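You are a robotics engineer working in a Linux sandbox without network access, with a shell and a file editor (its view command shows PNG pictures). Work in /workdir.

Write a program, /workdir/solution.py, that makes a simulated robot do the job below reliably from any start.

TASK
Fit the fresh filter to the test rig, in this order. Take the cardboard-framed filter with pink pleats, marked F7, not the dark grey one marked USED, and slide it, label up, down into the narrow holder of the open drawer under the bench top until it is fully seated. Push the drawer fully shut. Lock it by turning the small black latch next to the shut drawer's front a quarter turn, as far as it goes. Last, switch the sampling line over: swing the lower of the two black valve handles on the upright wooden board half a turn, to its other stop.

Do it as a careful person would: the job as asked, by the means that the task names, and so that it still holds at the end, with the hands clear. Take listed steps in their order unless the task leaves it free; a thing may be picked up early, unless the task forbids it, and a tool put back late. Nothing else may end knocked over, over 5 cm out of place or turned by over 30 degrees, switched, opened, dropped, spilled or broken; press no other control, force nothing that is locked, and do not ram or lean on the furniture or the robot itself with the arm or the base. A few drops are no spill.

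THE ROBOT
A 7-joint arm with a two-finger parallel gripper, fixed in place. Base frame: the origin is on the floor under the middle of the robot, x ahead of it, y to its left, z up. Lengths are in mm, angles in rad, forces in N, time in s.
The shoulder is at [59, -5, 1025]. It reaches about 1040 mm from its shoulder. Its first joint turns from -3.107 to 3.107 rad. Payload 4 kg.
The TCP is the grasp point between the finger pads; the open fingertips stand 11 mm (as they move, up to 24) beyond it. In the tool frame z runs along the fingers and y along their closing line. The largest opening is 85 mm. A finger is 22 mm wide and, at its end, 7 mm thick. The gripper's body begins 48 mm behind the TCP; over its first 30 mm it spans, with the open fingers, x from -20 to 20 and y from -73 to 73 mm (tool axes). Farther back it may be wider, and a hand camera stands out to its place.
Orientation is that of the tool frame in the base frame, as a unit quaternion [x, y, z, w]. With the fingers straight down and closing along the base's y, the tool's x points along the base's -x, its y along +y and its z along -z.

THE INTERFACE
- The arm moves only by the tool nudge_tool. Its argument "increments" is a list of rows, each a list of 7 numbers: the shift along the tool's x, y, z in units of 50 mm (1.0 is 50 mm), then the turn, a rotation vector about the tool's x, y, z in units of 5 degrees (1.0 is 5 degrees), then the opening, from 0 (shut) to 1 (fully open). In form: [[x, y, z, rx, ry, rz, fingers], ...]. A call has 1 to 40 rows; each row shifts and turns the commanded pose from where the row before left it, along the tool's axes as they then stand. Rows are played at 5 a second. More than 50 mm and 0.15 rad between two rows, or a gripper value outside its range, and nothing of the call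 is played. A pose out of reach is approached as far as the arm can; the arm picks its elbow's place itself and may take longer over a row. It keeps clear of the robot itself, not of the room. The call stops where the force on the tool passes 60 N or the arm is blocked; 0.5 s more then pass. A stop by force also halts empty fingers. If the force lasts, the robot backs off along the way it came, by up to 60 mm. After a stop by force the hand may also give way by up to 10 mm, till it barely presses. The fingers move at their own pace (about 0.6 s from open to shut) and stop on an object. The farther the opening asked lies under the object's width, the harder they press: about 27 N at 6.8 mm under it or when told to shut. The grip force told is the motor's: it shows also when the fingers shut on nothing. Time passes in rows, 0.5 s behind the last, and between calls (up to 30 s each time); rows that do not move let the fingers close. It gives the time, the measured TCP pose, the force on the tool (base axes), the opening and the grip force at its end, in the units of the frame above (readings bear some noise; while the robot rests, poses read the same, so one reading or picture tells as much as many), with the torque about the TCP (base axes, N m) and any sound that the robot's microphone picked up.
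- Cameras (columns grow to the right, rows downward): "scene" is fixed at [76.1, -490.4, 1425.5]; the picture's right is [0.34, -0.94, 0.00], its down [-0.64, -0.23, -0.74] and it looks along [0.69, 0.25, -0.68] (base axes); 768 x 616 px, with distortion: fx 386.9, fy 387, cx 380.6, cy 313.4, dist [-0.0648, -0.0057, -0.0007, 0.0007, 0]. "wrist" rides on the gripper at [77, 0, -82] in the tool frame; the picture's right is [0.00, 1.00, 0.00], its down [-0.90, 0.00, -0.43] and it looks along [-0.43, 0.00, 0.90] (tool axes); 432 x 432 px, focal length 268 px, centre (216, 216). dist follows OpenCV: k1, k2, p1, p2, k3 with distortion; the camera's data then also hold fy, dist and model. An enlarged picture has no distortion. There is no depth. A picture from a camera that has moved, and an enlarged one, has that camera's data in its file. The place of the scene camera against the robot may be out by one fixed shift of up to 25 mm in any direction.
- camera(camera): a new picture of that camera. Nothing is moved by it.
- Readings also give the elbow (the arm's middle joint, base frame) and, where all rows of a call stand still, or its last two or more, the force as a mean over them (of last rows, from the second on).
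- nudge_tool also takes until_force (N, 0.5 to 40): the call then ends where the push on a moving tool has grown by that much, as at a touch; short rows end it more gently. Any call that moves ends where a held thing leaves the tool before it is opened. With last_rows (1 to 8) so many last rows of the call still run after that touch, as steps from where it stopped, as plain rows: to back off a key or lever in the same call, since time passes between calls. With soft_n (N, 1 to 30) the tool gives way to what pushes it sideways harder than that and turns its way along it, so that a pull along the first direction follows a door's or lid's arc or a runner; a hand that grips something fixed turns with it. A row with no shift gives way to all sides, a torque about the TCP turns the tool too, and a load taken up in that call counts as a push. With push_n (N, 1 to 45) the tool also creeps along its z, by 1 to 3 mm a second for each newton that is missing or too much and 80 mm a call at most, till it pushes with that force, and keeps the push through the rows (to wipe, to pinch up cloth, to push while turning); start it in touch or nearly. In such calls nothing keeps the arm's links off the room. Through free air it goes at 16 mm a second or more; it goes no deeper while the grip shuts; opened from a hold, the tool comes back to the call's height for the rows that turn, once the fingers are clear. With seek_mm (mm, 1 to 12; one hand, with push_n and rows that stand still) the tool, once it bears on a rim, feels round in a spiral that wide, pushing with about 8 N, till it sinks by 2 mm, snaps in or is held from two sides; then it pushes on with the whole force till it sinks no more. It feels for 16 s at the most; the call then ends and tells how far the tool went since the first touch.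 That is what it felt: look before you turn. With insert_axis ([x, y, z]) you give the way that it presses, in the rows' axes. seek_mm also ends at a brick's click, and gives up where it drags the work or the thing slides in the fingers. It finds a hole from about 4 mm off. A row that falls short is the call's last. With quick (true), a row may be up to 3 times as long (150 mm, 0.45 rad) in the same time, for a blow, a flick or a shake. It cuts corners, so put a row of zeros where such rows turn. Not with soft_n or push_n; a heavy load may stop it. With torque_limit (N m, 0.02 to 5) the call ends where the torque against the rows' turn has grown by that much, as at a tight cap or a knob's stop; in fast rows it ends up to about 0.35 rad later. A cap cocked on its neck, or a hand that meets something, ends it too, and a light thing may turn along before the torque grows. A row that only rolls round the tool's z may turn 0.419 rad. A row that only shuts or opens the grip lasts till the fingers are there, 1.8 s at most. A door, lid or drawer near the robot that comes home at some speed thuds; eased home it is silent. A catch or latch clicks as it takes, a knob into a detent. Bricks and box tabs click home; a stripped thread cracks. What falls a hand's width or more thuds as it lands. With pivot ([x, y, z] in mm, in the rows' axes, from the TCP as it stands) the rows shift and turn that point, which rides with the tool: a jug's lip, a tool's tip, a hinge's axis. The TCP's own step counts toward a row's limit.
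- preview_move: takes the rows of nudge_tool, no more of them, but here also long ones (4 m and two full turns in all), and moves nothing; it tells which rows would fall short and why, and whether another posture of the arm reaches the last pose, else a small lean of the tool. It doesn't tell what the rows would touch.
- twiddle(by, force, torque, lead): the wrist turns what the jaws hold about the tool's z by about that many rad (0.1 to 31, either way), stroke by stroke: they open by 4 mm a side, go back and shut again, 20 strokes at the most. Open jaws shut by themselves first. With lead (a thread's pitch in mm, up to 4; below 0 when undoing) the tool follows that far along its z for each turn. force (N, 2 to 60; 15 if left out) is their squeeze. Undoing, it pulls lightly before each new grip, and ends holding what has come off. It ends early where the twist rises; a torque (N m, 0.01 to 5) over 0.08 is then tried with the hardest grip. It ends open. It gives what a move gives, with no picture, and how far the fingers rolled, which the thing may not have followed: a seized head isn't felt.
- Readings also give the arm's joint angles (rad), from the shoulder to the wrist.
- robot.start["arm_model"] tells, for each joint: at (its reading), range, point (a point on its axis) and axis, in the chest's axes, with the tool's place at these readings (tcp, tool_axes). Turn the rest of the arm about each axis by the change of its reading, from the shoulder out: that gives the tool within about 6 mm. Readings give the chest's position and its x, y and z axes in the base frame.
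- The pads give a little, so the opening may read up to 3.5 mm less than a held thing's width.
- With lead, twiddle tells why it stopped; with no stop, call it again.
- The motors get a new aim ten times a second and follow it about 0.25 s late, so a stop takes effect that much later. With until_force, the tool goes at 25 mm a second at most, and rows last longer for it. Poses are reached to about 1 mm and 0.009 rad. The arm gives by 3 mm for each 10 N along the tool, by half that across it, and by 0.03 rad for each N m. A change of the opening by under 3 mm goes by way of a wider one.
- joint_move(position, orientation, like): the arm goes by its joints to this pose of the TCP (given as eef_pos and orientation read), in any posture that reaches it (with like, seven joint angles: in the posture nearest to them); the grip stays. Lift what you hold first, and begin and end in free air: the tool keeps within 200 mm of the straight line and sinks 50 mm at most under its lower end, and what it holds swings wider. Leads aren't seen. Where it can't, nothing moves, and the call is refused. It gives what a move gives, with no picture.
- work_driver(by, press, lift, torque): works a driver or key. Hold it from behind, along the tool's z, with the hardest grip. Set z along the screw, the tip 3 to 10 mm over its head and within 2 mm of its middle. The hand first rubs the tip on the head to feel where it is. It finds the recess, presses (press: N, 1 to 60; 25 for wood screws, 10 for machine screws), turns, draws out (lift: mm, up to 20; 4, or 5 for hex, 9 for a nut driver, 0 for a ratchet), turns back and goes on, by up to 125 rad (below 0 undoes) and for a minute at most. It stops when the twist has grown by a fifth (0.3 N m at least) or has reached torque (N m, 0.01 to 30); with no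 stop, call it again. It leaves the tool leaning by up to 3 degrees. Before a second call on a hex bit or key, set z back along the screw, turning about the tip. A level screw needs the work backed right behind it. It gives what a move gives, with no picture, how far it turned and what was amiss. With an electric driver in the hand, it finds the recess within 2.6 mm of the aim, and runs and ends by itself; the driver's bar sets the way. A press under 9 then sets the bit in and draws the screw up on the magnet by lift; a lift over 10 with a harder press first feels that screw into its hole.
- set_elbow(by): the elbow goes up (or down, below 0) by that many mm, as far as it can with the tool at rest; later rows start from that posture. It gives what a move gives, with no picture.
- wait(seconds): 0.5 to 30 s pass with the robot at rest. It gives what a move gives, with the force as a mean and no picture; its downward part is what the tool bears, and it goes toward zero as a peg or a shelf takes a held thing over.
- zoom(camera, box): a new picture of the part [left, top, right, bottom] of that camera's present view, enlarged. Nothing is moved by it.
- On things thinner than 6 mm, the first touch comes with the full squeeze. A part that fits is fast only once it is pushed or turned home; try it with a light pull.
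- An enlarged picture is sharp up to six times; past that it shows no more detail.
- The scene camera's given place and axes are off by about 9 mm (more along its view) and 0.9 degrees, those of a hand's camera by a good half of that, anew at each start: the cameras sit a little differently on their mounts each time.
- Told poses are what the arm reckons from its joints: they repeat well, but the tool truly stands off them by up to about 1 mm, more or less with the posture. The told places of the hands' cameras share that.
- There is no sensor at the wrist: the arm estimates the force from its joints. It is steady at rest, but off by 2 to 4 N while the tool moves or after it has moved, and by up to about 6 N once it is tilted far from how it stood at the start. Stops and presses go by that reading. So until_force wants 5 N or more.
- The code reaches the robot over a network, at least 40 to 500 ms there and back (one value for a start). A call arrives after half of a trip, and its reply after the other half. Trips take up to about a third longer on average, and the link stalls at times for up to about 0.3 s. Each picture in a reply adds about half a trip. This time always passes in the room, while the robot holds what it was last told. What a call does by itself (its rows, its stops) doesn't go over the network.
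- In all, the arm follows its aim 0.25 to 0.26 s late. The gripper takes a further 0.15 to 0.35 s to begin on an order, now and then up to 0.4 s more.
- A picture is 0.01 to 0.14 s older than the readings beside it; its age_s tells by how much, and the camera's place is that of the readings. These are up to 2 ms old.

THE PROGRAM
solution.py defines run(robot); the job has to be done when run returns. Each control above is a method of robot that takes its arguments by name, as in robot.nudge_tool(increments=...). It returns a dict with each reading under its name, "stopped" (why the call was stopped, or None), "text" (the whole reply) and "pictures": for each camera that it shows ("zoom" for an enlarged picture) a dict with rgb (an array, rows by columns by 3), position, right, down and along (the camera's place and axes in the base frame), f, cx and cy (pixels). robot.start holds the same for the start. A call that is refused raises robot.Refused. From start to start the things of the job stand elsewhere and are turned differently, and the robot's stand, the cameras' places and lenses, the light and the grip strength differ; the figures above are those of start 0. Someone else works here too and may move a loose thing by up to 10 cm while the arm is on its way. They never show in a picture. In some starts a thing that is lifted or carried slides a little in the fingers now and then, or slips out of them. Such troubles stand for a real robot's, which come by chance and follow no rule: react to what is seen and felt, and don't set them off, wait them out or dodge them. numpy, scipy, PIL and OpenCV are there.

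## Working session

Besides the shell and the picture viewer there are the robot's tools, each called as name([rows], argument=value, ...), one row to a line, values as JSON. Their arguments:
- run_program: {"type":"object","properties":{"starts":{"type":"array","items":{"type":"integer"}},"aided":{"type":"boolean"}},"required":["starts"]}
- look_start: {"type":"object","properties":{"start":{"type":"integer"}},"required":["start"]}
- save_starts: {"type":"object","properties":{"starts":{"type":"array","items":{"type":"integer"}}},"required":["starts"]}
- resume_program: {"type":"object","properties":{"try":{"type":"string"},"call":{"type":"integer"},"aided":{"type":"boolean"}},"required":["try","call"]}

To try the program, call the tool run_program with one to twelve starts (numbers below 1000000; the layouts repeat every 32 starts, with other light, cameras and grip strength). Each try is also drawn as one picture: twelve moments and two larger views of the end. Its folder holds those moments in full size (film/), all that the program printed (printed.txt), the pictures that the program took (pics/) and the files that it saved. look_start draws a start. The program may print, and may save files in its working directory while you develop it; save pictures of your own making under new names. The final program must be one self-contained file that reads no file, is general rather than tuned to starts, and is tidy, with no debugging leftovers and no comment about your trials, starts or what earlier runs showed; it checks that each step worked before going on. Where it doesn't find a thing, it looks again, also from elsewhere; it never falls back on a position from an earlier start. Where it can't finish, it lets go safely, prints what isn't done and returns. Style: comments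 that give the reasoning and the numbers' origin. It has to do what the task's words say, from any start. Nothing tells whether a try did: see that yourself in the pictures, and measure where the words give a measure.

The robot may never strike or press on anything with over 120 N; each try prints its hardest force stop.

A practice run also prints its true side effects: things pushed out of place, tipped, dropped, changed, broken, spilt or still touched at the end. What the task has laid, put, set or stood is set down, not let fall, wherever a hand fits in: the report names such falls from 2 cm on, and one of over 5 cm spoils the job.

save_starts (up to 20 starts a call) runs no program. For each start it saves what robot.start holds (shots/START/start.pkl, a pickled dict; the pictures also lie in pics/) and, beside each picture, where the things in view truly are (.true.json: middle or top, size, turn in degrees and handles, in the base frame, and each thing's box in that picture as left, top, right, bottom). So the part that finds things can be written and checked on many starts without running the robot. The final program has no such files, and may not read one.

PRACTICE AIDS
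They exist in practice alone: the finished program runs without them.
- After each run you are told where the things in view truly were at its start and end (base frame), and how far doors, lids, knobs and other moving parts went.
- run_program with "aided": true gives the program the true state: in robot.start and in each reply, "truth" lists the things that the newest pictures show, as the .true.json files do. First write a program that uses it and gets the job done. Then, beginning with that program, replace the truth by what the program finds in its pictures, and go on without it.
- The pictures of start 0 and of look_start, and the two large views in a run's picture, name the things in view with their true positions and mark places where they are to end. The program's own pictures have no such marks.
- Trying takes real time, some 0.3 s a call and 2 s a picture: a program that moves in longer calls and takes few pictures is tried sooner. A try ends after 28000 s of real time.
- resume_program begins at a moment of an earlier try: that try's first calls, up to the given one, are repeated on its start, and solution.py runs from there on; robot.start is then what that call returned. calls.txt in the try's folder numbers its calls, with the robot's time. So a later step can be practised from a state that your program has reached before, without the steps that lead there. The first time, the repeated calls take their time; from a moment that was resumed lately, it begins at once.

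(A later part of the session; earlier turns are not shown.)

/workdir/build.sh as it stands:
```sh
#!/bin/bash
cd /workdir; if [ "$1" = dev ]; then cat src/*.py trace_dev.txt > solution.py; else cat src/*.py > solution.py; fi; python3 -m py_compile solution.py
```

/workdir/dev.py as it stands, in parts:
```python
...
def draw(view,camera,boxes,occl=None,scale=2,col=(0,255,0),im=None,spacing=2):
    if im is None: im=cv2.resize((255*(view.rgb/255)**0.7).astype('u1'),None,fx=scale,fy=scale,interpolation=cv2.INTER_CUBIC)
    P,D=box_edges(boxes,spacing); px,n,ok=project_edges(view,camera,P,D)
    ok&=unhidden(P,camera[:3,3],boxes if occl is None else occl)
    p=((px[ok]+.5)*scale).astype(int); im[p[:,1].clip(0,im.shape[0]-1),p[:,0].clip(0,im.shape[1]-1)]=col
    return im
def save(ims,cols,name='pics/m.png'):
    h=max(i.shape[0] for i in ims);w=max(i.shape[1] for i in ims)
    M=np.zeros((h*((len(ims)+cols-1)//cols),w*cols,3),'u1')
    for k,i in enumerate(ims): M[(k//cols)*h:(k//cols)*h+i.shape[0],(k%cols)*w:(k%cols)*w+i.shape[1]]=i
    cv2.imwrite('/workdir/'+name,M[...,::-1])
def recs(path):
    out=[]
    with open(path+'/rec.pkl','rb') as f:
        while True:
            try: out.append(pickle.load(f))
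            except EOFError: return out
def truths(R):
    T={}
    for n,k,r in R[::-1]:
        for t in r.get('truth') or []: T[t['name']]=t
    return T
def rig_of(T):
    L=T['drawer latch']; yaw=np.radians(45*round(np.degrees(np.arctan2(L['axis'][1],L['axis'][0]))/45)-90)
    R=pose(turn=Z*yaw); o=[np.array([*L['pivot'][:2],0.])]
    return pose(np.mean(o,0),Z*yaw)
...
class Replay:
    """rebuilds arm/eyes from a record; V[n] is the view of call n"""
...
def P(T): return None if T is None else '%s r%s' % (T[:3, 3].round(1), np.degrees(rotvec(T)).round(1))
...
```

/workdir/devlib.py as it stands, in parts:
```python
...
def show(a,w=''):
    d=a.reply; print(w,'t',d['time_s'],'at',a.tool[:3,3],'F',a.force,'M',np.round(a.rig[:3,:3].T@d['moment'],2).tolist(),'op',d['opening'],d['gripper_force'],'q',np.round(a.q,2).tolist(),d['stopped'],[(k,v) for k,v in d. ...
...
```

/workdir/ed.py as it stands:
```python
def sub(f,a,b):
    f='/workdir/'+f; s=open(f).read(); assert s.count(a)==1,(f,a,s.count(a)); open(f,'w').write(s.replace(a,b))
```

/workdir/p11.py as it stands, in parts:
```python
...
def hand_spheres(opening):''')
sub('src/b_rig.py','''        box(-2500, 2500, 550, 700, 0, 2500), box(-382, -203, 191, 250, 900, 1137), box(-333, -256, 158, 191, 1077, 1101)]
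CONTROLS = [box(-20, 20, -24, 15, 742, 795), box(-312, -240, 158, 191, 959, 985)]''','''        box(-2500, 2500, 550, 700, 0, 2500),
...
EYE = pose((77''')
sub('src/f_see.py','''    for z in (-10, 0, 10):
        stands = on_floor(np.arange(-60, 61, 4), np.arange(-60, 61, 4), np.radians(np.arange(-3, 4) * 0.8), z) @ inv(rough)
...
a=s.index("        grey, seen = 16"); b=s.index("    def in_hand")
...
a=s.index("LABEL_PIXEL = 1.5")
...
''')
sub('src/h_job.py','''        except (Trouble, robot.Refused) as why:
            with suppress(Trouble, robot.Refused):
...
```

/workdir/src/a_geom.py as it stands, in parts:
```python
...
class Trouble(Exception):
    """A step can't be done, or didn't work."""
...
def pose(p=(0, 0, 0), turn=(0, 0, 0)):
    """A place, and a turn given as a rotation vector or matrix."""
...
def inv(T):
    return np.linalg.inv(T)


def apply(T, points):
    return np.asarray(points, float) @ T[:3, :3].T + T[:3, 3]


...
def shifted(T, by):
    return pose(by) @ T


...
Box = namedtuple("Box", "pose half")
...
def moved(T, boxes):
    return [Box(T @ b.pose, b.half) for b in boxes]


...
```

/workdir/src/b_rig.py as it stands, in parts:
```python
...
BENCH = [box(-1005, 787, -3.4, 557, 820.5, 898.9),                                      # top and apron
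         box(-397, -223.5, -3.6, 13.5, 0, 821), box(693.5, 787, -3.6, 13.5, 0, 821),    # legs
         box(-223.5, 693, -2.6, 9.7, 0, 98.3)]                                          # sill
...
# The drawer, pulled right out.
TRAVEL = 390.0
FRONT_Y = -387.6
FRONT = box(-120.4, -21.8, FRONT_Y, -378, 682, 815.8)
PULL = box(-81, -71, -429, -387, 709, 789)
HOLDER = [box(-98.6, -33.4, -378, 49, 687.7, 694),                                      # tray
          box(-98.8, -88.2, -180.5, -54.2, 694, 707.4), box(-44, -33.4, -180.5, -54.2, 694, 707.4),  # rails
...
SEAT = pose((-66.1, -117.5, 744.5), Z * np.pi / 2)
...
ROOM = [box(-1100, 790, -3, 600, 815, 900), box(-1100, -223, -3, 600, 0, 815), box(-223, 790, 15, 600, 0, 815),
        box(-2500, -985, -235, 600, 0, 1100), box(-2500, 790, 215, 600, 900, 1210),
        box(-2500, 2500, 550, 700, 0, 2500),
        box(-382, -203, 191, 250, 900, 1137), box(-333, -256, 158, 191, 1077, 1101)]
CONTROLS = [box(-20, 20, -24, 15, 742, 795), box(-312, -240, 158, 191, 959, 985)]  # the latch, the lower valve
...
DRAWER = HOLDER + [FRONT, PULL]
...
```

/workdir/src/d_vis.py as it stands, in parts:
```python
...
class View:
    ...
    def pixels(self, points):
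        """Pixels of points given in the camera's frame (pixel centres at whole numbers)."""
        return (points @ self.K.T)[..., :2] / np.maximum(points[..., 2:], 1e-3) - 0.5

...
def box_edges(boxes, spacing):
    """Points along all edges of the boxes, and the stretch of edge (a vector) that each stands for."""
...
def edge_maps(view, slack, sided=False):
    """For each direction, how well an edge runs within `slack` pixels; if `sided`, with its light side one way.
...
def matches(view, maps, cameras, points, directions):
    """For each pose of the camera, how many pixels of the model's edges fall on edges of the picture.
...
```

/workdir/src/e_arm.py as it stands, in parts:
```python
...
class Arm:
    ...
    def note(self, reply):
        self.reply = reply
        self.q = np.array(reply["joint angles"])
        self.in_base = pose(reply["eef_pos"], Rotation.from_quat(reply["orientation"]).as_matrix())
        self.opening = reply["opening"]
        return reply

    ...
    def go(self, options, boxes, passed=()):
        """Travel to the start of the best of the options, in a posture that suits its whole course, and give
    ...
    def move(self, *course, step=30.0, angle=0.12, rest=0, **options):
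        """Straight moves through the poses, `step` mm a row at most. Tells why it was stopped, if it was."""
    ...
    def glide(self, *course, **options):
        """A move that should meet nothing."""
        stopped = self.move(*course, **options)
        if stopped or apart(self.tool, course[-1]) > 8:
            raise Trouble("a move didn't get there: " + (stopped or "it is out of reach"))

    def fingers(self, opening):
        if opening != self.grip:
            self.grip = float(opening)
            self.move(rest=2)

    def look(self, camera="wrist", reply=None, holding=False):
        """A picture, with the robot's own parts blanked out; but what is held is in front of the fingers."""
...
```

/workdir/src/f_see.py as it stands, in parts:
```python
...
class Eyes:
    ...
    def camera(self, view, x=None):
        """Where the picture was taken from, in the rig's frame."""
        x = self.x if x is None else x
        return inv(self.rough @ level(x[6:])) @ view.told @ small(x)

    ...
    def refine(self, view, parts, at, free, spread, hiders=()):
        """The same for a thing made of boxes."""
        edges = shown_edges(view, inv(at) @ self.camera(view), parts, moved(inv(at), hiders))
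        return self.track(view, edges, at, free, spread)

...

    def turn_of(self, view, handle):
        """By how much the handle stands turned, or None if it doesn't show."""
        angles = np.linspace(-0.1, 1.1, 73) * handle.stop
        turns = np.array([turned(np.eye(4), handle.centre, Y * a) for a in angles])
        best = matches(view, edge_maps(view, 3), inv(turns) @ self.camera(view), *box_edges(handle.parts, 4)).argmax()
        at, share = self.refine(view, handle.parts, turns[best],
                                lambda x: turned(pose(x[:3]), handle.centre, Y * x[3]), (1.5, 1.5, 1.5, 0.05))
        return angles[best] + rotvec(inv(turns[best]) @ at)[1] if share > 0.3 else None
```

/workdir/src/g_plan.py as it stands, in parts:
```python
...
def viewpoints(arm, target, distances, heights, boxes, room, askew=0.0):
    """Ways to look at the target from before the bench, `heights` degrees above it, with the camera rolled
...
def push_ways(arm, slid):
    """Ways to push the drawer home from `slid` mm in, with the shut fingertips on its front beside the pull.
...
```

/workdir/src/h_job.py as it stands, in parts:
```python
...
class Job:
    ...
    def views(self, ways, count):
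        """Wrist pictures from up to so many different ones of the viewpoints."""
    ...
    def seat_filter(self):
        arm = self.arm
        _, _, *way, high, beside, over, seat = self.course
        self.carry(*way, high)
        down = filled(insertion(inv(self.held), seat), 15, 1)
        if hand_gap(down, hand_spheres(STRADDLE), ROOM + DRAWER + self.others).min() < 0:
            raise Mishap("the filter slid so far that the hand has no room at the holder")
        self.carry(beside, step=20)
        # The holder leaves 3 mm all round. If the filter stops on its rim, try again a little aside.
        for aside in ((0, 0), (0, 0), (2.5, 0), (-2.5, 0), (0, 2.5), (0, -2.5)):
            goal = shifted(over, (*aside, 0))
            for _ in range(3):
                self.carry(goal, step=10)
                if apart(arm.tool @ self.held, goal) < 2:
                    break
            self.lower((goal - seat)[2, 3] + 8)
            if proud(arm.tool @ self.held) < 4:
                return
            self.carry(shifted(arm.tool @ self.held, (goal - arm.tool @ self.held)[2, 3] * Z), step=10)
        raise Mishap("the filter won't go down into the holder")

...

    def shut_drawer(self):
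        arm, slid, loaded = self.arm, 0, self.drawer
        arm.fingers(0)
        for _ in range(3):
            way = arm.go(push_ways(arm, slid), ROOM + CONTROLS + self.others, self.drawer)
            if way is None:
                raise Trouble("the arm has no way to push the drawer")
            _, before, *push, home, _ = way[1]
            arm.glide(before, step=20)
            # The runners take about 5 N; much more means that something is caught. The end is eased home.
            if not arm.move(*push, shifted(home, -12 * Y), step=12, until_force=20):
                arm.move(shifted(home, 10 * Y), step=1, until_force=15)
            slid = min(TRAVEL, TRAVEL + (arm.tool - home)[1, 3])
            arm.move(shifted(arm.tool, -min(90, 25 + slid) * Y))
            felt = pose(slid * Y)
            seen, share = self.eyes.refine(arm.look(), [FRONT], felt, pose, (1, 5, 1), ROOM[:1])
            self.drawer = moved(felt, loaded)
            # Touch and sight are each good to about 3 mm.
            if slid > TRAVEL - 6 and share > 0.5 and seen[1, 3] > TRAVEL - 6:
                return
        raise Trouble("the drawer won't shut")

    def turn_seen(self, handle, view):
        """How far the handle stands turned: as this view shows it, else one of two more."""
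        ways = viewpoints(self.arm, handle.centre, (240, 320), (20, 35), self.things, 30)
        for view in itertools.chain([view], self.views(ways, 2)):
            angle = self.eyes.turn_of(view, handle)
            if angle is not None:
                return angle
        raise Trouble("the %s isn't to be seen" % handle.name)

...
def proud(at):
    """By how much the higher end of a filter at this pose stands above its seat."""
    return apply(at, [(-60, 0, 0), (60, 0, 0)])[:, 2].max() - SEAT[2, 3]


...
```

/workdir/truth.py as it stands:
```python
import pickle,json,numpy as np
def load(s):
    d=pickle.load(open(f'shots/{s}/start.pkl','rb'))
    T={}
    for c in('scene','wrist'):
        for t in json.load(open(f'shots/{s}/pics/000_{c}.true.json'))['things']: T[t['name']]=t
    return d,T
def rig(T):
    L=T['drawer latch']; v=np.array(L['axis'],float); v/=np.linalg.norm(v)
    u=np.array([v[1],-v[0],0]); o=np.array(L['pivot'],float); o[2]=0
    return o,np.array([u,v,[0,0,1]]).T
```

```bash
cd /workdir; cut -c1-210 runs/020_start683705/log.txt | grep -v "^go\|joint" ; cat dev.py
```

```text
rig_from_afar ('[760.9 144.3   0. ] r[  0.    0.  -44.9]', array([1780. ,   74.4]))
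  #2 camera
rig_from_near ('[749.1 149.5   0. ] r[  0.    0.  -45.4]', array([1239.,   87.]))
  #4 camera
rig_from_near ('[739.9 152.3   0. ] r[  0.   0. -45.]', array([1171. ,   85.9]))
learn ('[743.4 152.6   0. ] r[  0.    0.  -45.3]', '[ 4.7 -3.5 -9.1] r[-0.3  0.4  0. ]')
  #6 camera
learn ('[743.1 153.    0. ] r[  0.    0.  -44.9]', '[ 4.7 -3.4 -9.1] r[-0.3  0.4 -0.3]')
labels {'F7': '[-98.7 100.2 950. ] r[  -0.    -0.  -128.8]'} TRUE [-98.9 100.4 950. ] r[  -0.    -0.  -129.1] tilt 0
  #8 camera
learn ('[742.8 152.6   0. ] r[  0.    0.  -45.1]', '[ 4.4 -3.6 -9.1] r[-0.3  0.4 -0.1]')
labels {'F7': '[-95.7 101.4 950. ] r[  -0.   -0. -131.]', 'USED': '[279.3  85.9 950. ] r[ 0.   0.  89.2]'} TRUE [-99.3 100.6 950. ] r[  -0.    -0.  -128.9] tilt 0
  #9 nudge 2 t25 [ 100.3 -113.7 1152. ] F [ 0.7 -1.3 -0.7] op 52.1  
  #13 camera
labels {'F7': '[-97.8 100.  950. ] r[  -0.    -0.  -129.4]'} TRUE [-99.3 100.6 950. ] r[  -0.    -0.  -128.9] tilt 0
  #14 nudge 9 t40 [-111.4   82.  1023.4] F [-1.5 -1.8  1.1] op 52.1  
  #15 camera
labels {'F7': '[-97.9 100.2 950. ] r[  -0.    -0.  -129.3]'} TRUE [-99.3 100.6 950. ] r[  -0.    -0.  -128.9] tilt 0
  #16 nudge 11 t45 [-98.8  99.9 984.1] F [ 0.6 -1.4  1.4] op 52.1  
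  #17 nudge 2 t47 [-98.8  99.9 984.5] F [ 1.1 -1.2  0.9] op 36.0  
  #18 camera
  #19 nudge 3 t48 [ -98.    99.7 1004.2] F [ 0.9 -3.3  0. ] op 36.0  
  #20 camera
in_hand moved [0.4 0.1 0. ] r[-0.  -0.3 -0. ] at [-97.8  99.8 969.7] r[  -0.6   -0.2 -129.4] TRUE [-98.6  99.9 970. ] r[  -0.    -0.  -128.9] tilt 0
  #21 nudge 16 t54 [ -65.9 -106.   954.6] F [-0.3 -2.9  0.5] op 36.0  
  #22 camera
in_hand moved [ 1.2 -0.1 -0.2] r[-0.  -1.1  0. ] at [ -65.8 -106.6  919.9] r[ -0.7  -0.8 -90.2] TRUE [ -66.4 -104.3  920. ] r[  0.    0.  -89.9] tilt 1
  #23 nudge 7 t57 [ -67.1 -105.2  833. ] F [-1. -0.  0.] op 36.0  
  #24 camera
in_hand moved [-0.8  0.1  0.3] r[0.  0.8 0. ] at [ -66.9 -104.7  798.6] r[  0.3   0.2 -90.1] TRUE [ -67.1 -103.6  799. ] r[  0.    0.  -89.9] tilt 1
  #25 nudge 2 t60 [ -65.6 -117.6  831.8] F [-1.1 -0.4 -1.3] op 36.0  
  #26 camera
in_hand moved [-0.2  0.  -0.4] r[-0.   0.1  0. ] at [ -65.5 -116.9  797. ] r[  0.5   0.4 -90.1] TRUE [ -65.6 -116.4  797. ] r[  0.    0.  -89.9] tilt 1
  #27 nudge 15 t63 [ -65.8 -117.7  819.6] F [-0.8 -1.7  1. ] op 36.0  stopped in row 6: the force on the tool changed by as much as was aske
proud 41.2
  #28 nudge 2 t64 [ -65.5 -118.4  831.9] F [ 0.9 -1.6 -2. ] op 36.0  
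  #29 camera
in_hand moved [-0.   0.2 -0.1] r[0.  0.1 0. ] at [ -65.2 -117.8  797. ] r[  0.3   0.3 -89.8] TRUE [ -65.6 -116.4  797. ] r[  0.    0.  -89.9] tilt 1
  #30 nudge 1 t66 [ -66.6 -116.8  831.1] F [ 0.8 -1.3 -1.4] op 36.0  
  #31 camera
in_hand moved [0.7 0.  0.3] r[ 0.  -0.4  0. ] at [ -66.3 -116.9  796.5] r[ -0.1   0.1 -89.8] TRUE [ -66.3 -115.7  797. ] r[  0.    0.  -89.9] tilt 1
  #32 nudge 15 t70 [ -65.7 -117.4  818.5] F [ 0.3 -2.4 -0.9] op 36.0  stopped in row 6: the force on the tool changed by as much as was aske
proud 39.6
  #33 nudge 2 t71 [ -66.7 -117.8  832.1] F [-0.6 -1.8 -2.5] op 36.0  
  #34 camera
in_hand moved [-0.3  0.1 -0.1] r[0.  0.2 0. ] at [ -66.4 -117.7  797.3] r[ -0.1   0.  -89.8] TRUE [ -67.  -116.4  798. ] r[  0.    0.  -89.9] tilt 1
  #35 nudge 1 t73 [ -63.7 -117.1  830.7] F [-1.7 -0.  -0.6] op 36.0  
  #36 camera
in_hand moved [ 0.5 -0.4 -0.2] r[ 0.  -0.3 -0. ] at [ -63.8 -117.5  795.8] r[ -0.3  -0.1 -90.1] TRUE [ -63.5 -115.7  796. ] r[  0.    0.  -89.9] tilt 1
  #37 nudge 15 t76 [ -63.6 -117.8  818.4] F [-0.3 -1.4 -1.2] op 36.0  stopped in row 6: the force on the tool changed by as much as was aske
proud 39.1
  #38 nudge 2 t77 [ -64.2 -116.8  832.4] F [-1.1 -0.6 -1.7] op 36.0  
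  #39 camera
in_hand moved [-0.8  0.5 -0. ] r[ 0.   0.6 -0. ] at [ -63.7 -116.4  797.5] r[  0.2   0.3 -90. ] TRUE [ -64.2 -114.9  798. ] r[  0.    0.  -89.9] tilt 1
  #40 nudge 1 t79 [ -69.  -118.1  830.6] F [ 0.6 -1.7 -0.6] op 36.0  
  #41 camera
in_hand moved [ 0.  -0.1  0.9] r[0. 0. 0.] at [ -68.6 -117.9  796.6] r[  0.2   0.2 -90.1] TRUE [ -69.9 -116.4  797. ] r[  0.    0.  -89.9] tilt 1
  #42 nudge 15 t85 [ -69.2 -117.6  779.1] F [-0.2 -2.5  1.9] op 36.0  stopped in row 15: the force on the tool changed by as much as was ask
proud 0.9
  #43 nudge 2 t86 [ -69.2 -117.5  779.1] F [-0.1 -1.8  1.2] op 52.1  
  #44 nudge 23 t91 [ -69.  -118.2  888.1] F [-2.3 -0.4 -0.6] op 52.1  
  #45 camera
labels {'F7': '[ -67.8 -117.1  744.5] r[ -0.   -0.  -90.4]'} TRUE [ -68.4 -116.4  745. ] r[  0.    0.  -89.9] tilt 0
      refine [-0.1  0.1 -0.9] r[ 0.1  0.9 -0.1] 0.83
proud 0.0
  #46 nudge 2 t94 [ -68.7 -118.2  888.2] F [-1.2 -0.6 -0.3] op 0.0  
  #50 nudge 3 t106 [ -46.  -438.1  802.7] F [-0.4 -1.4  0.5] op 0.0  
  #51 nudge 38 t123 [-45.5 -33.9 804. ] F [-1.5 -5.7 -0.5] op 0.0  
  #52 nudge 22 t127 [-44.8 -25.7 803.8] F [-0.3 -4.1  0.2] op 0.0 thud stopped in row 17: the force on the tool changed by as much as was ask
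  #53 nudge 3 t128 [ -46.  -115.8  803.4] F [ 0.6 -2.5  0.1] op 0.0  
  #54 camera
      refine [-0.7 -5.   0.1] r[0. 0. 0.] 0.65
  #56 nudge 4 t131 [-46.1 -51.4 802.3] F [-0.6 -2.   0.4] op 0.0  
  #57 nudge 7 t134 [-46.6 -34.8 803.3] F [-0.8 -2.   0.9] op 0.0  
  #58 nudge 23 t138 [-46.1 -25.7 802.9] F [ 0.2 -4.   2.1] op 0.0  stopped in row 17: the force on the tool changed by as much as was ask
  #59 nudge 3 t140 [ -46.1 -115.9  803.1] F [-0.7 -2.1  0.7] op 0.0  
  #60 camera
      refine [-0.7 -5.   0.1] r[0. 0. 0.] 0.66
  #62 nudge 4 t143 [-46.5 -50.3 802.2] F [-2.  -0.6  1.9] op 0.0  
  #63 nudge 7 t146 [-46.5 -34.6 803.6] F [-0.4 -3.   1.1] op 0.0  
  #64 nudge 22 t150 [-46.2 -25.6 802.5] F [-1.5 -5.   1.9] op 0.0  stopped in row 16: the force on the tool changed by as much as was ask
  #65 nudge 3 t151 [ -45.7 -116.   802.4] F [-1.2 -2.8 -0.2] op 0.0  
  #66 camera
      refine [-0.8 -4.3  0. ] r[0. 0. 0.] 0.67
TROUBLE the drawer won't shut
  #67 nudge 2 t153 [ -45.6 -115.7  802.4] F [-0.9 -2.2 -0.1] op 39.9  
  #68 nudge 9 t155 [ -45.7 -149.7  822.8] F [-0.5 -2.1  0.2] op 39.9  
import pickle,glob,sys,time
for f in sorted(glob.glob('/workdir/src/[a-g]_*.py')): exec(compile(open(f).read(),f,'exec'))
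from truth import load,rig as _rig
np.set_printoptions(precision=2,suppress=True,linewidth=200)
def true_rig(T):
    o,R=_rig(T); return pose(o,R)
def draw(view,camera,boxes,occl=None,scale=2,col=(0,255,0),im=None,spacing=2):
    if im is None: im=cv2.resize((255*(view.rgb/255)**0.7).astype('u1'),None,fx=scale,fy=scale,interpolation=cv2.INTER_CUBIC)
    P,D=box_edges(boxes,spacing); px,n,ok=project_edges(view,camera,P,D)
    ok&=unhidden(P,camera[:3,3],boxes if occl is None else occl)
    p=((px[ok]+.5)*scale).astype(int); im[p[:,1].clip(0,im.shape[0]-1),p[:,0].clip(0,im.shape[1]-1)]=col
    return im
def save(ims,cols,name='pics/m.png'):
    h=max(i.shape[0] for i in ims);w=max(i.shape[1] for i in ims)
    M=np.zeros((h*((len(ims)+cols-1)//cols),w*cols,3),'u1')
    for k,i in enumerate(ims): M[(k//cols)*h:(k//cols)*h+i.shape[0],(k%cols)*w:(k%cols)*w+i.shape[1]]=i
    cv2.imwrite('/workdir/'+name,M[...,::-1])
def recs(path):
    out=[]
    with open(path+'/rec.pkl','rb') as f:
        while True:
            try: out.append(pickle.load(f))
            except EOFError: return out
def truths(R):
    T={}
    for n,k,r in R[::-1]:
        for t in r.get('truth') or []: T[t['name']]=t
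    return T
def rig_of(T):
    L=T['drawer latch']; yaw=np.radians(45*round(np.degrees(np.arctan2(L['axis'][1],L['axis'][0]))/45)-90)
    R=pose(turn=Z*yaw); o=[np.array([*L['pivot'][:2],0.])]
    return pose(np.mean(o,0),Z*yaw)
def stub(R): return Arm(type('R',(),{'start':R[0][2]}))
def views(R,a,cam='wrist'):
    out=[]
    for n,k,r in R:
        if 'joint angles' in r: a.note(r)
        if n in('camera','zoom') and k['camera']==cam: out.append(a.look(cam,r)); out[-1].truth={t['name']:t for t in r.get('truth') or []}; out[-1].in_base=a.in_base; out[-1].opening=a.opening
    return out
def fpose(F): return pose(F['centre'],Z*np.radians(F['yaw']+90))
def face(view, camera, origin, right, down, size):
    u, v = np.meshgrid(*(np.arange(n) - (n - 1) / 2 for n in size))
    px = view.pixels(apply(inv(camera), origin + u[..., None] * right + v[..., None] * down))
    return sample(view.rgb, px), view.sees(px)
class Replay:
    """rebuilds arm/eyes from a record; V[n] is the view of call n"""
        s.R=R=recs(path); s.a=a=stub(R); s.V={}
        for i,(n,k,r) in enumerate(R):
            if 'joint angles' in r: a.note(r)
            if n in('camera','zoom'):
                v=s.V[i]=a.look(k['camera'],r,holding=30<a.opening<38); v.truth={t['name']:t for t in r.get('truth') or []}; v.in_base=a.in_base; v.opening=a.opening; v.q=a.q
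        W=[v for v in s.V.values() if v.on_hand]
        T=truths(R); a.rig=rig_of(T) if T else rig_from_afar(stub(R).look('scene',reply=R[0][2]),SCENE_SPREAD)[0]; s.true=a.rig
        s.e=Eyes(a,[(v,rig_from_near(v,a.rig)[1]) for v in W[:2]]); s.e.learn(W[2:3])
    def filt(s,n,name='fine filter'): return inv(s.a.rig)@fpose(s.V[n].truth[name])
    def tool(s,n): return inv(s.a.rig)@s.V[n].in_base
def P(T): return None if T is None else '%s r%s' % (T[:3, 3].round(1), np.degrees(rotvec(T)).round(1))
def shade(v,im): 
    m=cv2.resize(v.usable.astype('u1'),im.shape[1::-1],interpolation=0)==0; im[m,2]=np.minimum(im[m,2].astype(int)+50,255); return im
```

```bash
cd /workdir; cat > t39.py <<'E'
exec(open('dev.py').read())
import re
for p in [q for a in sys.argv[1:] for q in sorted(glob.glob('runs/'+a))]:
    L=open(p+'/log.txt').read().splitlines(); R=recs(p); T=truths(R)
    if 'drawer latch' not in T: continue
    tr=rig_of(T); errs=[]
    for l in L:
        m=re.match(r"learn \('\[(.*?)\] r\[(.*?)\]', '(.*)'",l)
        if m:
            E=inv(tr)@pose(np.array(m[1].split(),float),np.radians(np.array(m[2].split(),float)))
            errs.append(apply(E,SEAT[:3,3])[:2]-SEAT[:2,3]); cam=m[3]
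    k=[i for i,l in enumerate(L) if l.startswith('      refine') and l.split('r[')[-1].startswith('0. 0. 0.')]
    s=L[k[0]][13:] if k else ''
    t=re.search(r't\d+ \[(.*?)\]',L[k[0]-3])[1] if k else ''
    print(p[5:].ljust(16),'err',np.round(errs[0],1),np.round(errs[-2],1),'cam',cam,'| touch',t,'|',s.split('r[')[0],s[-4:])
E
python3 t39.py '01[1-6]*' '020*'
```

```text
011_start10      err [ 0.3 -0.2] [0.4 0.1] cam [ 0.7 -4.7  5.9] r[ 0.1 -0.7  0.5] | touch  |  
011_start11      err [-0.7  0.8] [-0.7  0.8] cam [-1.8  3.2  8.4] r[ 0.1  0.1 -0.2] | touch -46.7 -24.9 802.4 | [ 0.5  0.3 -0.1]  0.96
011_start12      err [-0.5  1.1] [-0.3  1. ] cam [ 1.2 -2.  -1.7] r[ 0.2  0.1 -0.4] | touch -47.4 -24.7 801.5 | [ 1.1 -0.  -0.2]  0.96
011_start13      err [-0.6 -0.8] [-0.7 -0.7] cam [-1.4 -2.5  6.3] r[ 0.5 -0.2  0.2] | touch -44.  -23.3 803.8 | [ 1.5 -2.6 -1. ]   1.0
011_start14      err [-0.2 -0.9] [-0.2 -0.7] cam [ 0.5 -2.  -7.5] r[ 0.3 -0.2  0.2] | touch -42.5 -23.1 802.6 | [ 0.6 -4.8 -0.1]  0.78
011_start17      err [0.1 0.9] [0.1 0.9] cam [-3.7  4.4 -3.5] r[-0.4  0.2  0.1] | touch -44.5 -25.9 801.7 | [ 0.5  1.1 -0.2]  0.97
011_start29      err [0.9 0.1] [0.9 0.2] cam [0.5 1.6 9.7] r[-0.5  0.2  0.5] | touch -44.3 -24.5 803.5 | [ 0.4 -2.3 -0.7]  0.99
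011_start5       err [1.8 2.9] [1.8 2.9] cam [ 4.9 -0.2  6. ] r[-0.5 -0.  -0.2] | touch -45.4 -26.9 803.1 | [ 1.3  2.8 -0. ]  0.94
011_start6       err [1.8 2.2] [1.8 2.2] cam [-1.6  1.3  4.6] r[-0.5 -0.6 -0.2] | touch -45.5 -25.7 804.4 | [ 0.3  1.6 -0.3]  0.96
011_start7       err [-0.6 -1.7] [-0.7 -1.6] cam [ -1.2 -11.3  14.1] r[ 0.  -0.4 -0.5] | touch -47.7 -23.4 804.  | [ 0.5 -0.1 -0.3]  0.97
011_start8       err [ 0.3 -0.9] [ 0.1 -0.8] cam [ 0.2  2.6 -6.2] r[-0.2 -0.1  0.3] | touch -46.8 -23.3 800.5 | [-0.  -0.9 -0.2]  0.95
011_start9       err [0.4 1.3] [0.4 1.3] cam [-0.8 -1.3  4.6] r[0.3 0.2 0. ] | touch -46.4 -25.3 801.5 | [ 0.  -1.4 -0.9]  0.99
012_start10      err [ 0.3 -0. ] [ 0.4 -0. ] cam [ 0.4 -4.7  6. ] r[ 0.1 -0.6  0.5] | touch -42.7 -24.2 803.5 | [ 1.7 -1.5 -0.6]   1.0
012_start15      err [-1.4 -0. ] [-1.2 -0.2] cam [ 0.5 -4.5  1.1] r[ 0.2 -0.1  0.2] | touch -43.1 -23.8 804.1 | [ 1.5  0.1 -0.6]  0.94
012_start16      err [ 1.3 -0.5] [ 1.3 -0.4] cam [4.5 5.3 2.8] r[-0.2 -0.   0.3] | touch -45.3 -23.6 802.2 | [ 0.2 -0.9 -0.6]  0.94
012_start18      err [-0.2 -1.4] [-0.2 -1.4] cam [ 1.6 -5.   1.1] r[ 0.3  0.1 -0.4] | touch -47.9 -23.  803.1 | [ 0.7 -1.1 -0.3]  0.96
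012_start19      err [-0.7  0.6] [-0.7  0.6] cam [ 2.2 -3.2  4.9] r[ 0.5  0.2 -0.1] | touch -47.3 -24.4 801.5 | [0.3 0.4 0.1]  0.94
012_start20      err [-0.3 -1.2] [-0.3 -1.2] cam [ 3.2  4.3 -8.2] r[-0.3 -0.   0.1] | touch -45.2 -23.2 802.4 | [ 0.4 -1.8  0. ]  0.69
012_start21      err [-0.7 -1.3] [-0.7 -1.3] cam [-2.9 -2.1 -3.8] r[-0.1  0.1 -0.1] | touch -44.2 -22.8 802.4 | [ 1.9 -3.6 -0.9]   0.9
012_start23      err [ 0.5 -0.8] [ 0.5 -0.8] cam [-5.9 -6.3  0.5] r[0.4 0.2 0.2] | touch -43.5 -23.3 803.9 | [ 1.  -2.6 -0.7]  0.85
013_start24      err [-0.3 -0.3] [-0.3 -0.3] cam [-3.9 -2.7 -5.6] r[ 0.  -0.4 -0.4] | touch -46.1 -23.8 803.3 | [ 1.6 -1.2 -0.5]  0.98
013_start25      err [-0.1  0.6] [-0.3  0.8] cam [-1.7 -0.5  2. ] r[-0.1 -0.1 -0.2] | touch -46.9 -24.6 801.4 | [ 0.6 -1.  -1. ]  0.99
013_start26      err [-0.1 -0.1] [-0.1  0.4] cam [ 1.2 -2.3 -8.3] r[-0.4  0.3  0. ] | touch -44.7 -24.4 802.3 | [ 0.  -4.1 -0.5]  0.97
013_start27      err [-0.4 -0.6] [-0.4 -0.6] cam [-0.6 -0.8 -7.1] r[-0.5 -0.1  0.2] | touch -43.7 -23.9 804.3 | [ 1.3 -2.5 -1. ]  0.99
013_start28      err [0.3 0.4] [0.3 0.4] cam [1.2 4.  5.7] r[-0.1 -0.  -0.3] | touch -45.5 -25.3 801.1 | [ 0.2  0.3 -0.4]  0.98
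013_start30      err [-0.6  0.5] [-0.6  0.5] cam [-0.5  4.7 10.9] r[-0.   0.6  0. ] | touch -47.  -24.7 802.1 | [ 1.   0.1 -0.3]  0.96
013_start31      err [ 0.3 -0.7] [ 0.3 -0.7] cam [-0.8 -5.  -0.3] r[ 0.3 -0.7  0.4] | touch -47.2 -24.8 801.9 | [-0.5 -2.6 -0.3]  0.98
014_start36      err [0.2 0. ] [0.3 0.1] cam [ 4.2 -1.4  9.2] r[ 0.5 -0.1  0. ] | touch -47.5 -25.1 802.8 | [ 0.6  0.3 -0.2]  0.94
014_start37      err [ 0.6 -0.7] [ 0.6 -0.7] cam [-4.8 -2.2 -2.4] r[ 0.1 -0.1 -0.2] | touch -46.6 -24.7 801.4 | [ 0.7 -1.  -0.5]  0.99
014_start38      err [-0.5  0.7] [-0.6  0.8] cam [ 0.  -3.  13.2] r[ 0.2  0.5 -0.3] | touch -46.8 -24.8 802.9 | [ 0.8 -0.7 -1. ]  0.99
014_start39      err [-0.3  0. ] [-0.3  0.2] cam [ 1.1 -5.1 -7.2] r[ 0.3 -0.3 -0.5] | touch -45.4 -23.  809.5 | [ 1.1  0.9 -0.2]  0.92
014_start44      err [0.6 0.2] [0.4 0.4] cam [-2.1 -0.6 -0.3] r[ 0.1 -0.4  0.1] | touch -47.2 -25.2 802.3 | [ 0.4  0.3 -0.3]  0.99
015_start42      err [-0.1 -0.6] [-0.  -0.8] cam [-0.5  0.5 -5.8] r[ 0.3  0.1 -0.3] | touch -44.7 -22.7 809.5 | [ 1.  -1.  -0.4]  0.98
015_start61      err [0.  0.2] [-0.   0.6] cam [-0.9  0.8 -2.4] r[-0.4  0.3  0. ] | touch -44.  -25.3 802.6 | [ 0.4 -0.7 -0.8]  0.99
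015_start70      err [-0.1 -0.2] [-0.1 -0.2] cam [-1.  -3.   2.9] r[ 0.2 -0.   0.3] | touch -45.9 -24.  802.5 | [ 0.1 -0.5 -0.1]  0.95
016_start36      err [ 0.2 -0.1] [0.3 0. ] cam [ 4.4 -1.3  9.2] r[ 0.5 -0.1  0.1] | touch -45.5 -25.2 802.6 | [ 0.7  0.5 -0.2]  0.95
016_start37      err [ 0.5 -0.6] [ 0.5 -0.6] cam [-4.9 -2.3 -2.5] r[ 0.1 -0.1 -0.3] | touch -47.2 -24.7 801.9 | [ 0.6 -1.  -0.3]  0.99
016_start44      err [0.6 0.3] [0.6 0.3] cam [-2.  -0.5 -0.3] r[ 0.2 -0.4  0.1] | touch -45.9 -25.1 803.1 | [ 0.5  0.1 -0.3]  0.99
020_start683705  err [1.4 1.8] [1.7 1.4] cam [ 4.4 -3.6 -9.1] r[-0.3  0.4 -0.1] | touch -44.8 -25.7 803.8 | [-0.7 -5.   0.1]  0.65
```

```bash
cd /workdir; cat > t40.py <<'E'
exec(open('dev.py').read())
import re,collections
S=collections.defaultdict(list)
for p in [q for a in sys.argv[1:] for q in sorted(glob.glob('runs/'+a))]:
    L=open(p+'/log.txt').read().splitlines(); t=[]
    for i,l in enumerate(L):
        if l.startswith('proud'):
            v=float(l.split()[1]); S['proud seen' if 'refine' in L[i-1] else 'proud felt'].append(v)
        if l.startswith('turn_of'):
            v=l.split()[1]
            if v=='None': S['turn none'].append(1); continue
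            v=float(v); k='latch end' if v<-45 else 'valve end' if v>90 else 'valve start'
            S[k].append(v); S[k+' share'].append(float(L[i-1].split()[-1]))
        m=re.match(r"rig_from_(\w+) .*array\(\[\s*([\d.]+)\s*,\s*([\d.]+)",l)
        if m: S[m[1]+' pts'].append(float(m[2])); S[m[1]+' share'].append(float(m[3]))
        m=re.search(r'nudge 2 t.* op ([\d.]+)',l)
        if m and 4<float(m[1])<16: S['latch pinch'].append(float(m[1]))
        if m and 20<float(m[1])<33 and abs(float(m[1])-24)>.35: S['valve pinch'].append(float(m[1]))
        if l.startswith('in_hand None'): S['hand none'].append(1)
for k,v in sorted(S.items()): v=np.sort(v); print(k.ljust(18),len(v),'low',v[:4],'median %.2f'%np.median(v),'high',v[-4:])
E
python3 t40.py '01[1-6]*' '020*'
cat > t41.py <<'E'
exec(open('dev.py').read())
r=Replay('runs/020_start683705'); v=r.V[54]; shut=pose(387*Y)
seen,share=r.e.refine(v,[FRONT],shut,pose,(1,5,1),ROOM[:1]); print(P(seen),share)
c=r.e.camera(v); im=draw(v,c,moved(pose(390*Y),[FRONT])+[BENCH[0],BENCH[1]],scale=3); draw(v,c,moved(seen,[FRONT]),scale=3,col=(255,0,0),im=im); save([im[330:960,450:1296]],1)
E
python3 t41.py
```

```text
afar pts           41 low [1090. 1222. 1353. 1375.] median 1659.00 high [1825. 1837. 1975. 2174.]
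afar share         41 low [50.1 51.6 65.9 68.7] median 74.50 high [77.8 79.1 81.8 83.6]
hand none          3 low [1 1 1] median 1.00 high [1 1 1]
latch end          37 low [-95.1 -91.3 -91.1 -90.8] median -90.00 high [-87.9 -87.6 -87.6 -87.3]
latch end share    37 low [0.49 0.55 0.57 0.57] median 0.72 high [0.8  0.84 0.85 0.87]
latch pinch        37 low [9.9 9.9 9.9 9.9] median 10.00 high [10.1 10.1 10.1 10.1]
near pts           78 low [1050. 1050. 1059. 1071.] median 1156.00 high [1339. 1376. 1377. 1395.]
near share         78 low [80.6 81.  81.4 81.6] median 87.10 high [92.5 92.9 93.4 93.4]
proud felt         49 low [-0.4  0.1  0.1  0.2] median 0.80 high [42.8 43.2 43.9 44.7]
proud seen         38 low [-2.  -1.8 -1.7 -1.7] median -0.20 high [1.5 1.6 1.7 2.8]
valve end          37 low [177.9 178.6 179.3 179.4] median 181.40 high [182.9 183.1 183.1 184.3]
valve end share    37 low [0.41 0.44 0.46 0.46] median 0.56 high [0.65 0.68 0.69 0.73]
valve pinch        82 low [23.5 23.5 23.5 23.5] median 24.40 high [26.1 26.1 26.1 26.1]
valve start        37 low [-9.5 -9.1 -9.1 -9. ] median -6.00 high [-2.3 -2.2 -2.  -1.8]
valve start share  37 low [0.41 0.47 0.47 0.48] median 0.57 high [0.73 0.73 0.75 0.81]
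[ -0.9 381.9   0.2] r[0. 0. 0.] 0.6617647058823529
```

View /workdir/pics/m.png

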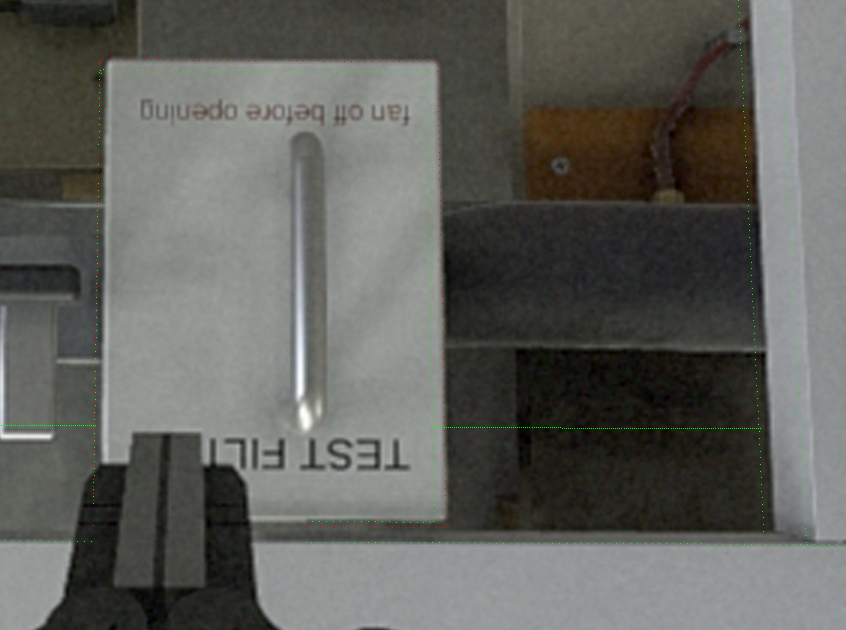

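```bash
cd /workdir; grep -l "in_hand None" runs/01[1-6]*/log.txt; cat > e6.py <<'E'
from ed import sub
f='src/h_job.py'
sub(f,'''        # The holder leaves 3 mm all round. If the filter stops on its rim, try again a little aside.
        for aside in ((0, 0), (0, 0), (2.5, 0), (-2.5, 0), (0, 2.5), (0, -2.5)):
            goal = shifted(over, (*aside, 0))
''','''        # The holder leaves 3 mm all round. If the filter stops early, its height tells on what: a side rail (13 mm)
        # or an end wall (41 mm). Try again a little off that rim; first towards the post, which only guides it.
        aside, offsets = np.zeros(3), [itertools.cycle((-2.5, 2.5, 0, -5, 5)) for _ in "xy"]
        for _ in range(8):
            goal = shifted(over, aside)
''')
sub(f,'''            if proud(arm.tool @ self.held) < 4:
                return
''','''            height = proud(arm.tool @ self.held)
            if height < 4:
                return
            axis = int(height > 27)
            aside[axis] = next(offsets[axis])
''')
sub(f,'''    def shut_drawer(self):
        arm, slid, loaded = self.arm, 0, self.drawer
        arm.fingers(0)
        for _ in range(3):
''','''    def front_is_home(self):
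        """Look at the drawer's front: from here, else from two more places."""
        home = pose(TRAVEL * Y)
        ways = viewpoints(self.arm, (home @ FRONT.pose)[:3, 3], (280, 360), (20, 35), self.things, 30)
        for view in itertools.chain([self.arm.look()], self.views(ways, 2)):
            seen, share = self.eyes.refine(view, [FRONT], home, pose, (1, 5, 1), ROOM[:1])
            # Its distance shows mainly in its size, where one pixel is 2 to 3 mm: allow four pixels.
            if share > 0.5 and seen[1, 3] > TRAVEL - 10:
                return True
        return False

    def shut_drawer(self):
        arm, slid, loaded = self.arm, 0, self.drawer
        for _ in range(3):
            arm.fingers(0)
''')
sub(f,'''            felt = pose(slid * Y)
            seen, share = self.eyes.refine(arm.look(), [FRONT], felt, pose, (1, 5, 1), ROOM[:1])
            self.drawer = moved(felt, loaded)
            # Touch and sight are each good to about 3 mm.
            if slid > TRAVEL - 6 and share > 0.5 and seen[1, 3] > TRAVEL - 6:
                return
''','''            self.drawer = moved(pose(slid * Y), loaded)
            # Touch is good to 4 mm, with the error in the rig's place; the latch's tongue would stop it 12 mm out.
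            if slid > TRAVEL - 8 and self.front_is_home():
                return
''')
E
python3 e6.py; ./build.sh dev; awk 'length>120' src/*.py
cat > t42.py <<'E'
# the new sight test on the recorded pictures; and that it refuses a front that stands out
exec(open('dev.py').read())
for p in [q for a in sys.argv[1:] for q in sorted(glob.glob('runs/'+a))]:
    r=Replay(p); n=next(n for n,v in r.V.items() if v.on_hand and v.opening<3); v=r.V[n]; out=[]
    for off in (0,15,25,50):
        home=pose((TRAVEL+off)*Y); seen,share=r.e.refine(v,[FRONT],home,pose,(1,5,1),ROOM[:1]); d=seen[1,3]-TRAVEL-off
        out.append('%5.1f %.2f %s'%(d,share,'OK' if share>.5 and d>-10 else '--'))
    r.a.note(r.R[n][2]); things=ROOM+CONTROLS+moved(pose(TRAVEL*Y),DRAWER); t=time.time()
    w=viewpoints(r.a,(pose(TRAVEL*Y)@FRONT.pose)[:3,3],(280,360),(20,35),things,30)
    print(p[5:].ljust(16),' | '.join(out),len(w),'%.1fs'%(time.time()-t))
E
python3 t42.py '012*' '013*' '011_start[567]' '011_start14' '020*'
```

```text
runs/011_start10/log.txtTraceback (most recent call last):
  File "/workdir/t42.py", line 8, in <module>
    r.a.note(r.R[n][2]); things=ROOM+CONTROLS+moved(pose(TRAVEL*Y),DRAWER); t=time.time()
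    ~~~~~~~~^^^^^^^^^^^
  File "/workdir/src/e_arm.py", line 17, in note
    self.q = np.array(reply["joint angles"])
                      ~~~~~^^^^^^^^^^^^^^^^
KeyError: 'joint angles'
```

```bash
cd /workdir; sed -i 's/r.a.note(r.R\[n\]\[2\])/r.a.note(r.R[n-1][2])/' t42.py; python3 t42.py '012*' '013*' '011_start[567]' '011_start14' '020*'
```

```text
012_start10       -2.1 0.99 OK |   2.1 0.61 OK |   4.2 0.77 OK |  -2.0 0.77 OK 125 0.1s
012_start15       -0.6 0.90 OK |   0.9 0.09 -- |   5.0 0.49 -- |   0.7 0.69 OK 123 0.1s
012_start16       -1.9 0.93 OK |  -2.9 0.31 -- |   2.6 0.31 -- |  -2.9 0.25 -- 122 0.1s
012_start18       -1.3 0.96 OK |  -4.6 0.50 -- |   1.2 0.03 -- |  -1.0 0.05 -- 97 0.1s
012_start19       -1.3 0.93 OK |  -3.3 0.36 -- |   0.1 0.02 -- |   0.7 0.03 -- 107 0.1s
012_start20       -2.3 0.69 OK |   1.2 0.28 -- |  -1.4 0.45 -- |  -0.4 0.05 -- 97 0.1s
012_start21       -3.6 0.90 OK |   1.8 0.60 OK |   3.2 0.73 OK |  -3.1 0.75 OK 134 0.1s
012_start23       -2.6 0.85 OK |   0.5 0.58 OK |  -1.0 0.55 OK |   0.0 0.78 OK 123 0.1s
013_start24       -2.0 0.98 OK |  -9.8 0.57 OK |   0.0 0.02 -- |   0.8 0.24 -- 121 0.1s
013_start25       -2.8 0.99 OK |   0.3 0.27 -- |   2.3 0.50 -- |  -2.4 0.33 -- 122 0.1s
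013_start26       -4.8 0.97 OK |  -1.4 0.58 OK |  -0.5 0.62 OK |  -2.7 0.49 -- 124 0.1s
013_start27       -2.8 0.98 OK |   0.5 0.60 OK |   2.1 0.73 OK |  -4.3 0.73 OK 124 0.1s
013_start28       -2.3 0.95 OK |  -4.2 0.37 -- |  -0.3 0.05 -- |  -0.3 0.02 -- 124 0.1s
013_start30       -1.9 0.97 OK |  -3.9 0.45 -- |  -0.2 0.01 -- |   0.4 0.05 -- 93 0.1s
013_start31       -4.5 0.98 OK |  -2.5 0.30 -- |   0.4 0.08 -- |   0.8 0.25 -- 114 0.1s
011_start5        -1.3 0.96 OK |  -3.4 0.43 -- |   0.0 0.00 -- |   1.0 0.04 -- 112 0.1s
011_start6        -1.3 0.96 OK |  -3.9 0.43 -- |   0.7 0.07 -- |  -0.9 0.06 -- 91 0.1s
011_start7        -0.9 0.96 OK |  -4.7 0.46 -- |   0.3 0.04 -- |   1.1 0.10 -- 94 0.1s
011_start14       -4.6 0.79 OK |  -0.2 0.58 OK |  -0.6 0.75 OK |  -5.0 0.53 OK 130 0.1s
020_start683705   -7.4 0.64 OK |   0.6 0.33 -- |   0.4 0.53 OK |  -2.4 0.58 OK 123 0.1s
```

```bash
cd /workdir; cat > e7.py <<'E'
from ed import sub
f='src/h_job.py'
s=open(f).read()
a=s.index('    def front_is_home(self):'); b=s.index('    def turn_seen(self')
s=s[:a]+'''    def slide_seen(self):
        """How far in the drawer shows: from here and, unless that is shut, from two more places."""
        ways = viewpoints(self.arm, FRONT.pose[:3, 3] + TRAVEL * Y, (280, 360), (20, 35), self.things, 30)
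        slid = 0
        for view in itertools.chain([self.arm.look()], self.views(ways, 2)):
            slid = max(slid, self.eyes.slide_of(view))
            if slid > SHUT:
                break
        return slid

    def shut_drawer(self):
        arm, slid, loaded = self.arm, 0, self.drawer
        for _ in range(3):
            arm.fingers(0)
            way = arm.go(push_ways(arm, slid), ROOM + CONTROLS + self.others, moved(pose(slid * Y), loaded))
            if way is None:
                raise Trouble("the arm has no way to push the drawer")
            _, before, *push, home, _ = way[1]
            arm.glide(before, step=20)
            # The runners take about 5 N; much more means that something is caught. The end is eased home.
            if not arm.move(*push, shifted(home, -12 * Y), step=12, until_force=20):
                arm.move(shifted(home, 10 * Y), step=1, until_force=15)
            felt = min(TRAVEL, TRAVEL + (arm.tool - home)[1, 3])
            arm.move(shifted(arm.tool, -min(90, 25 + felt) * Y))
            self.drawer = moved(pose(felt * Y), loaded)
            slid = min(felt, self.slide_seen())
            if slid > SHUT:
                return
        raise Trouble("the drawer won't shut")

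'''+s[b:]
open(f,'w').write(s)
sub('src/b_rig.py','''TRAVEL = 390.0
''','''TRAVEL = 390.0
# The front's distance shows mainly in its size, at 2 to 3 mm a pixel, so it counts as shut within four pixels.
# The latch is the finer test: its tongue only passes a front that is within 3 mm of home.
SHUT = TRAVEL - 10
''')
sub('src/f_see.py','''    def turn_of(self, view, handle):
''','''    def slide_of(self, view):
        """How far the drawer is pushed in; nothing, if its front doesn't show."""
        places = np.array([pose(slid * Y) for slid in np.arange(0, TRAVEL + 5, 2)])
        face = box_edges([Box(FRONT.pose @ pose(-FRONT.half * Y), FRONT.half * (1, 0, 1))], 4)
        best = matches(view, edge_maps(view, 3), inv(places) @ self.camera(view), *face).argmax()
        at, share = self.refine(view, [FRONT], places[best], pose, (1, 5, 1), ROOM[:1])
        return at[1, 3] * (share > 0.5)

    def turn_of(self, view, handle):
''')
E
python3 e7.py; ./build.sh dev; awk 'length>120' src/*.py
cat > t42.py <<'E'
# the new sight test on the recorded pictures: as is, with the search running 60 mm too far, and with the drawer open
exec(open('dev.py').read())
for p in [q for a in sys.argv[1:] for q in sorted(glob.glob('runs/'+a))]:
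    r=Replay(p); W=[(n,v) for n,v in r.V.items() if v.on_hand]; k=next(k for k,(n,v) in enumerate(W) if v.opening<3); v=W[k][1]
    TRAVEL=390; t=time.time(); a=r.e.slide_of(v); t=time.time()-t
    o=[r.e.slide_of(u) for n,u in W[:2]+W[k-1:k]]; later=[r.e.slide_of(u) for n,u in W[k+1:k+3]]
    TRAVEL=450; b=r.e.slide_of(v)
    print(p[5:].ljust(16),'%.1f %.1f'%(a,b),'open',np.round(o),'later',np.round(later),'%.1fs'%t)
E
python3 t42.py '012*' '013*' '011_start[567]' '011_start14' '015*' '020*'
```

```text
012_start10      387.9 387.9 open [0. 0. 0.] later [391. 389.] 0.1s
012_start15      0.0 0.0 open [0. 0. 0.] later [394.   0.] 0.1s
012_start16      387.9 387.9 open [0. 0. 0.] later [388. 389.] 0.1s
012_start18      388.7 388.7 open [0. 0. 0.] later [389. 389.] 0.1s
012_start19      388.7 388.7 open [0. 0. 0.] later [388. 390.] 0.1s
012_start20      387.2 387.2 open [0. 0. 0.] later [  0. 388.] 0.1s
012_start21      386.0 386.0 open [0. 0. 0.] later [392. 388.] 0.1s
012_start23      387.2 387.2 open [0. 0. 0.] later [388. 389.] 0.1s
013_start24      387.4 387.4 open [0. 0. 8.] later [392. 390.] 0.1s
013_start25      386.9 386.9 open [0. 0. 0.] later [389. 388.] 0.1s
013_start26      384.9 384.9 open [0. 0. 0.] later [387.   0.] 0.1s
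013_start27      386.7 386.7 open [0. 0. 0.] later [  0. 388.] 0.1s
013_start28      387.6 387.6 open [0. 0. 0.] later [388. 388.] 0.1s
013_start30      388.1 388.1 open [0. 0. 0.] later [388. 388.] 0.1s
013_start31      385.5 385.5 open [0. 0. 0.] later [387. 387.] 0.1s
011_start5       388.7 388.7 open [0. 0. 0.] later [391. 388.] 0.1s
011_start6       388.7 388.7 open [0. 0. 0.] later [389. 388.] 0.1s
011_start7       389.1 389.1 open [0. 0. 0.] later [388. 389.] 0.1s
011_start14      383.7 383.7 open [0. 0. 0.] later [386. 387.] 0.1s
015_start42      387.4 387.4 open [0. 0. 0.] later [391.   0.] 0.1s
015_start61      386.6 386.6 open [0. 0. 0.] later [387. 386.] 0.1s
015_start70      388.2 388.2 open [ 0.  0. 10.] later [388. 389.] 0.1s
020_start683705  380.2 380.2 open [0. 0. 0.] later [380. 382.] 0.1s
```

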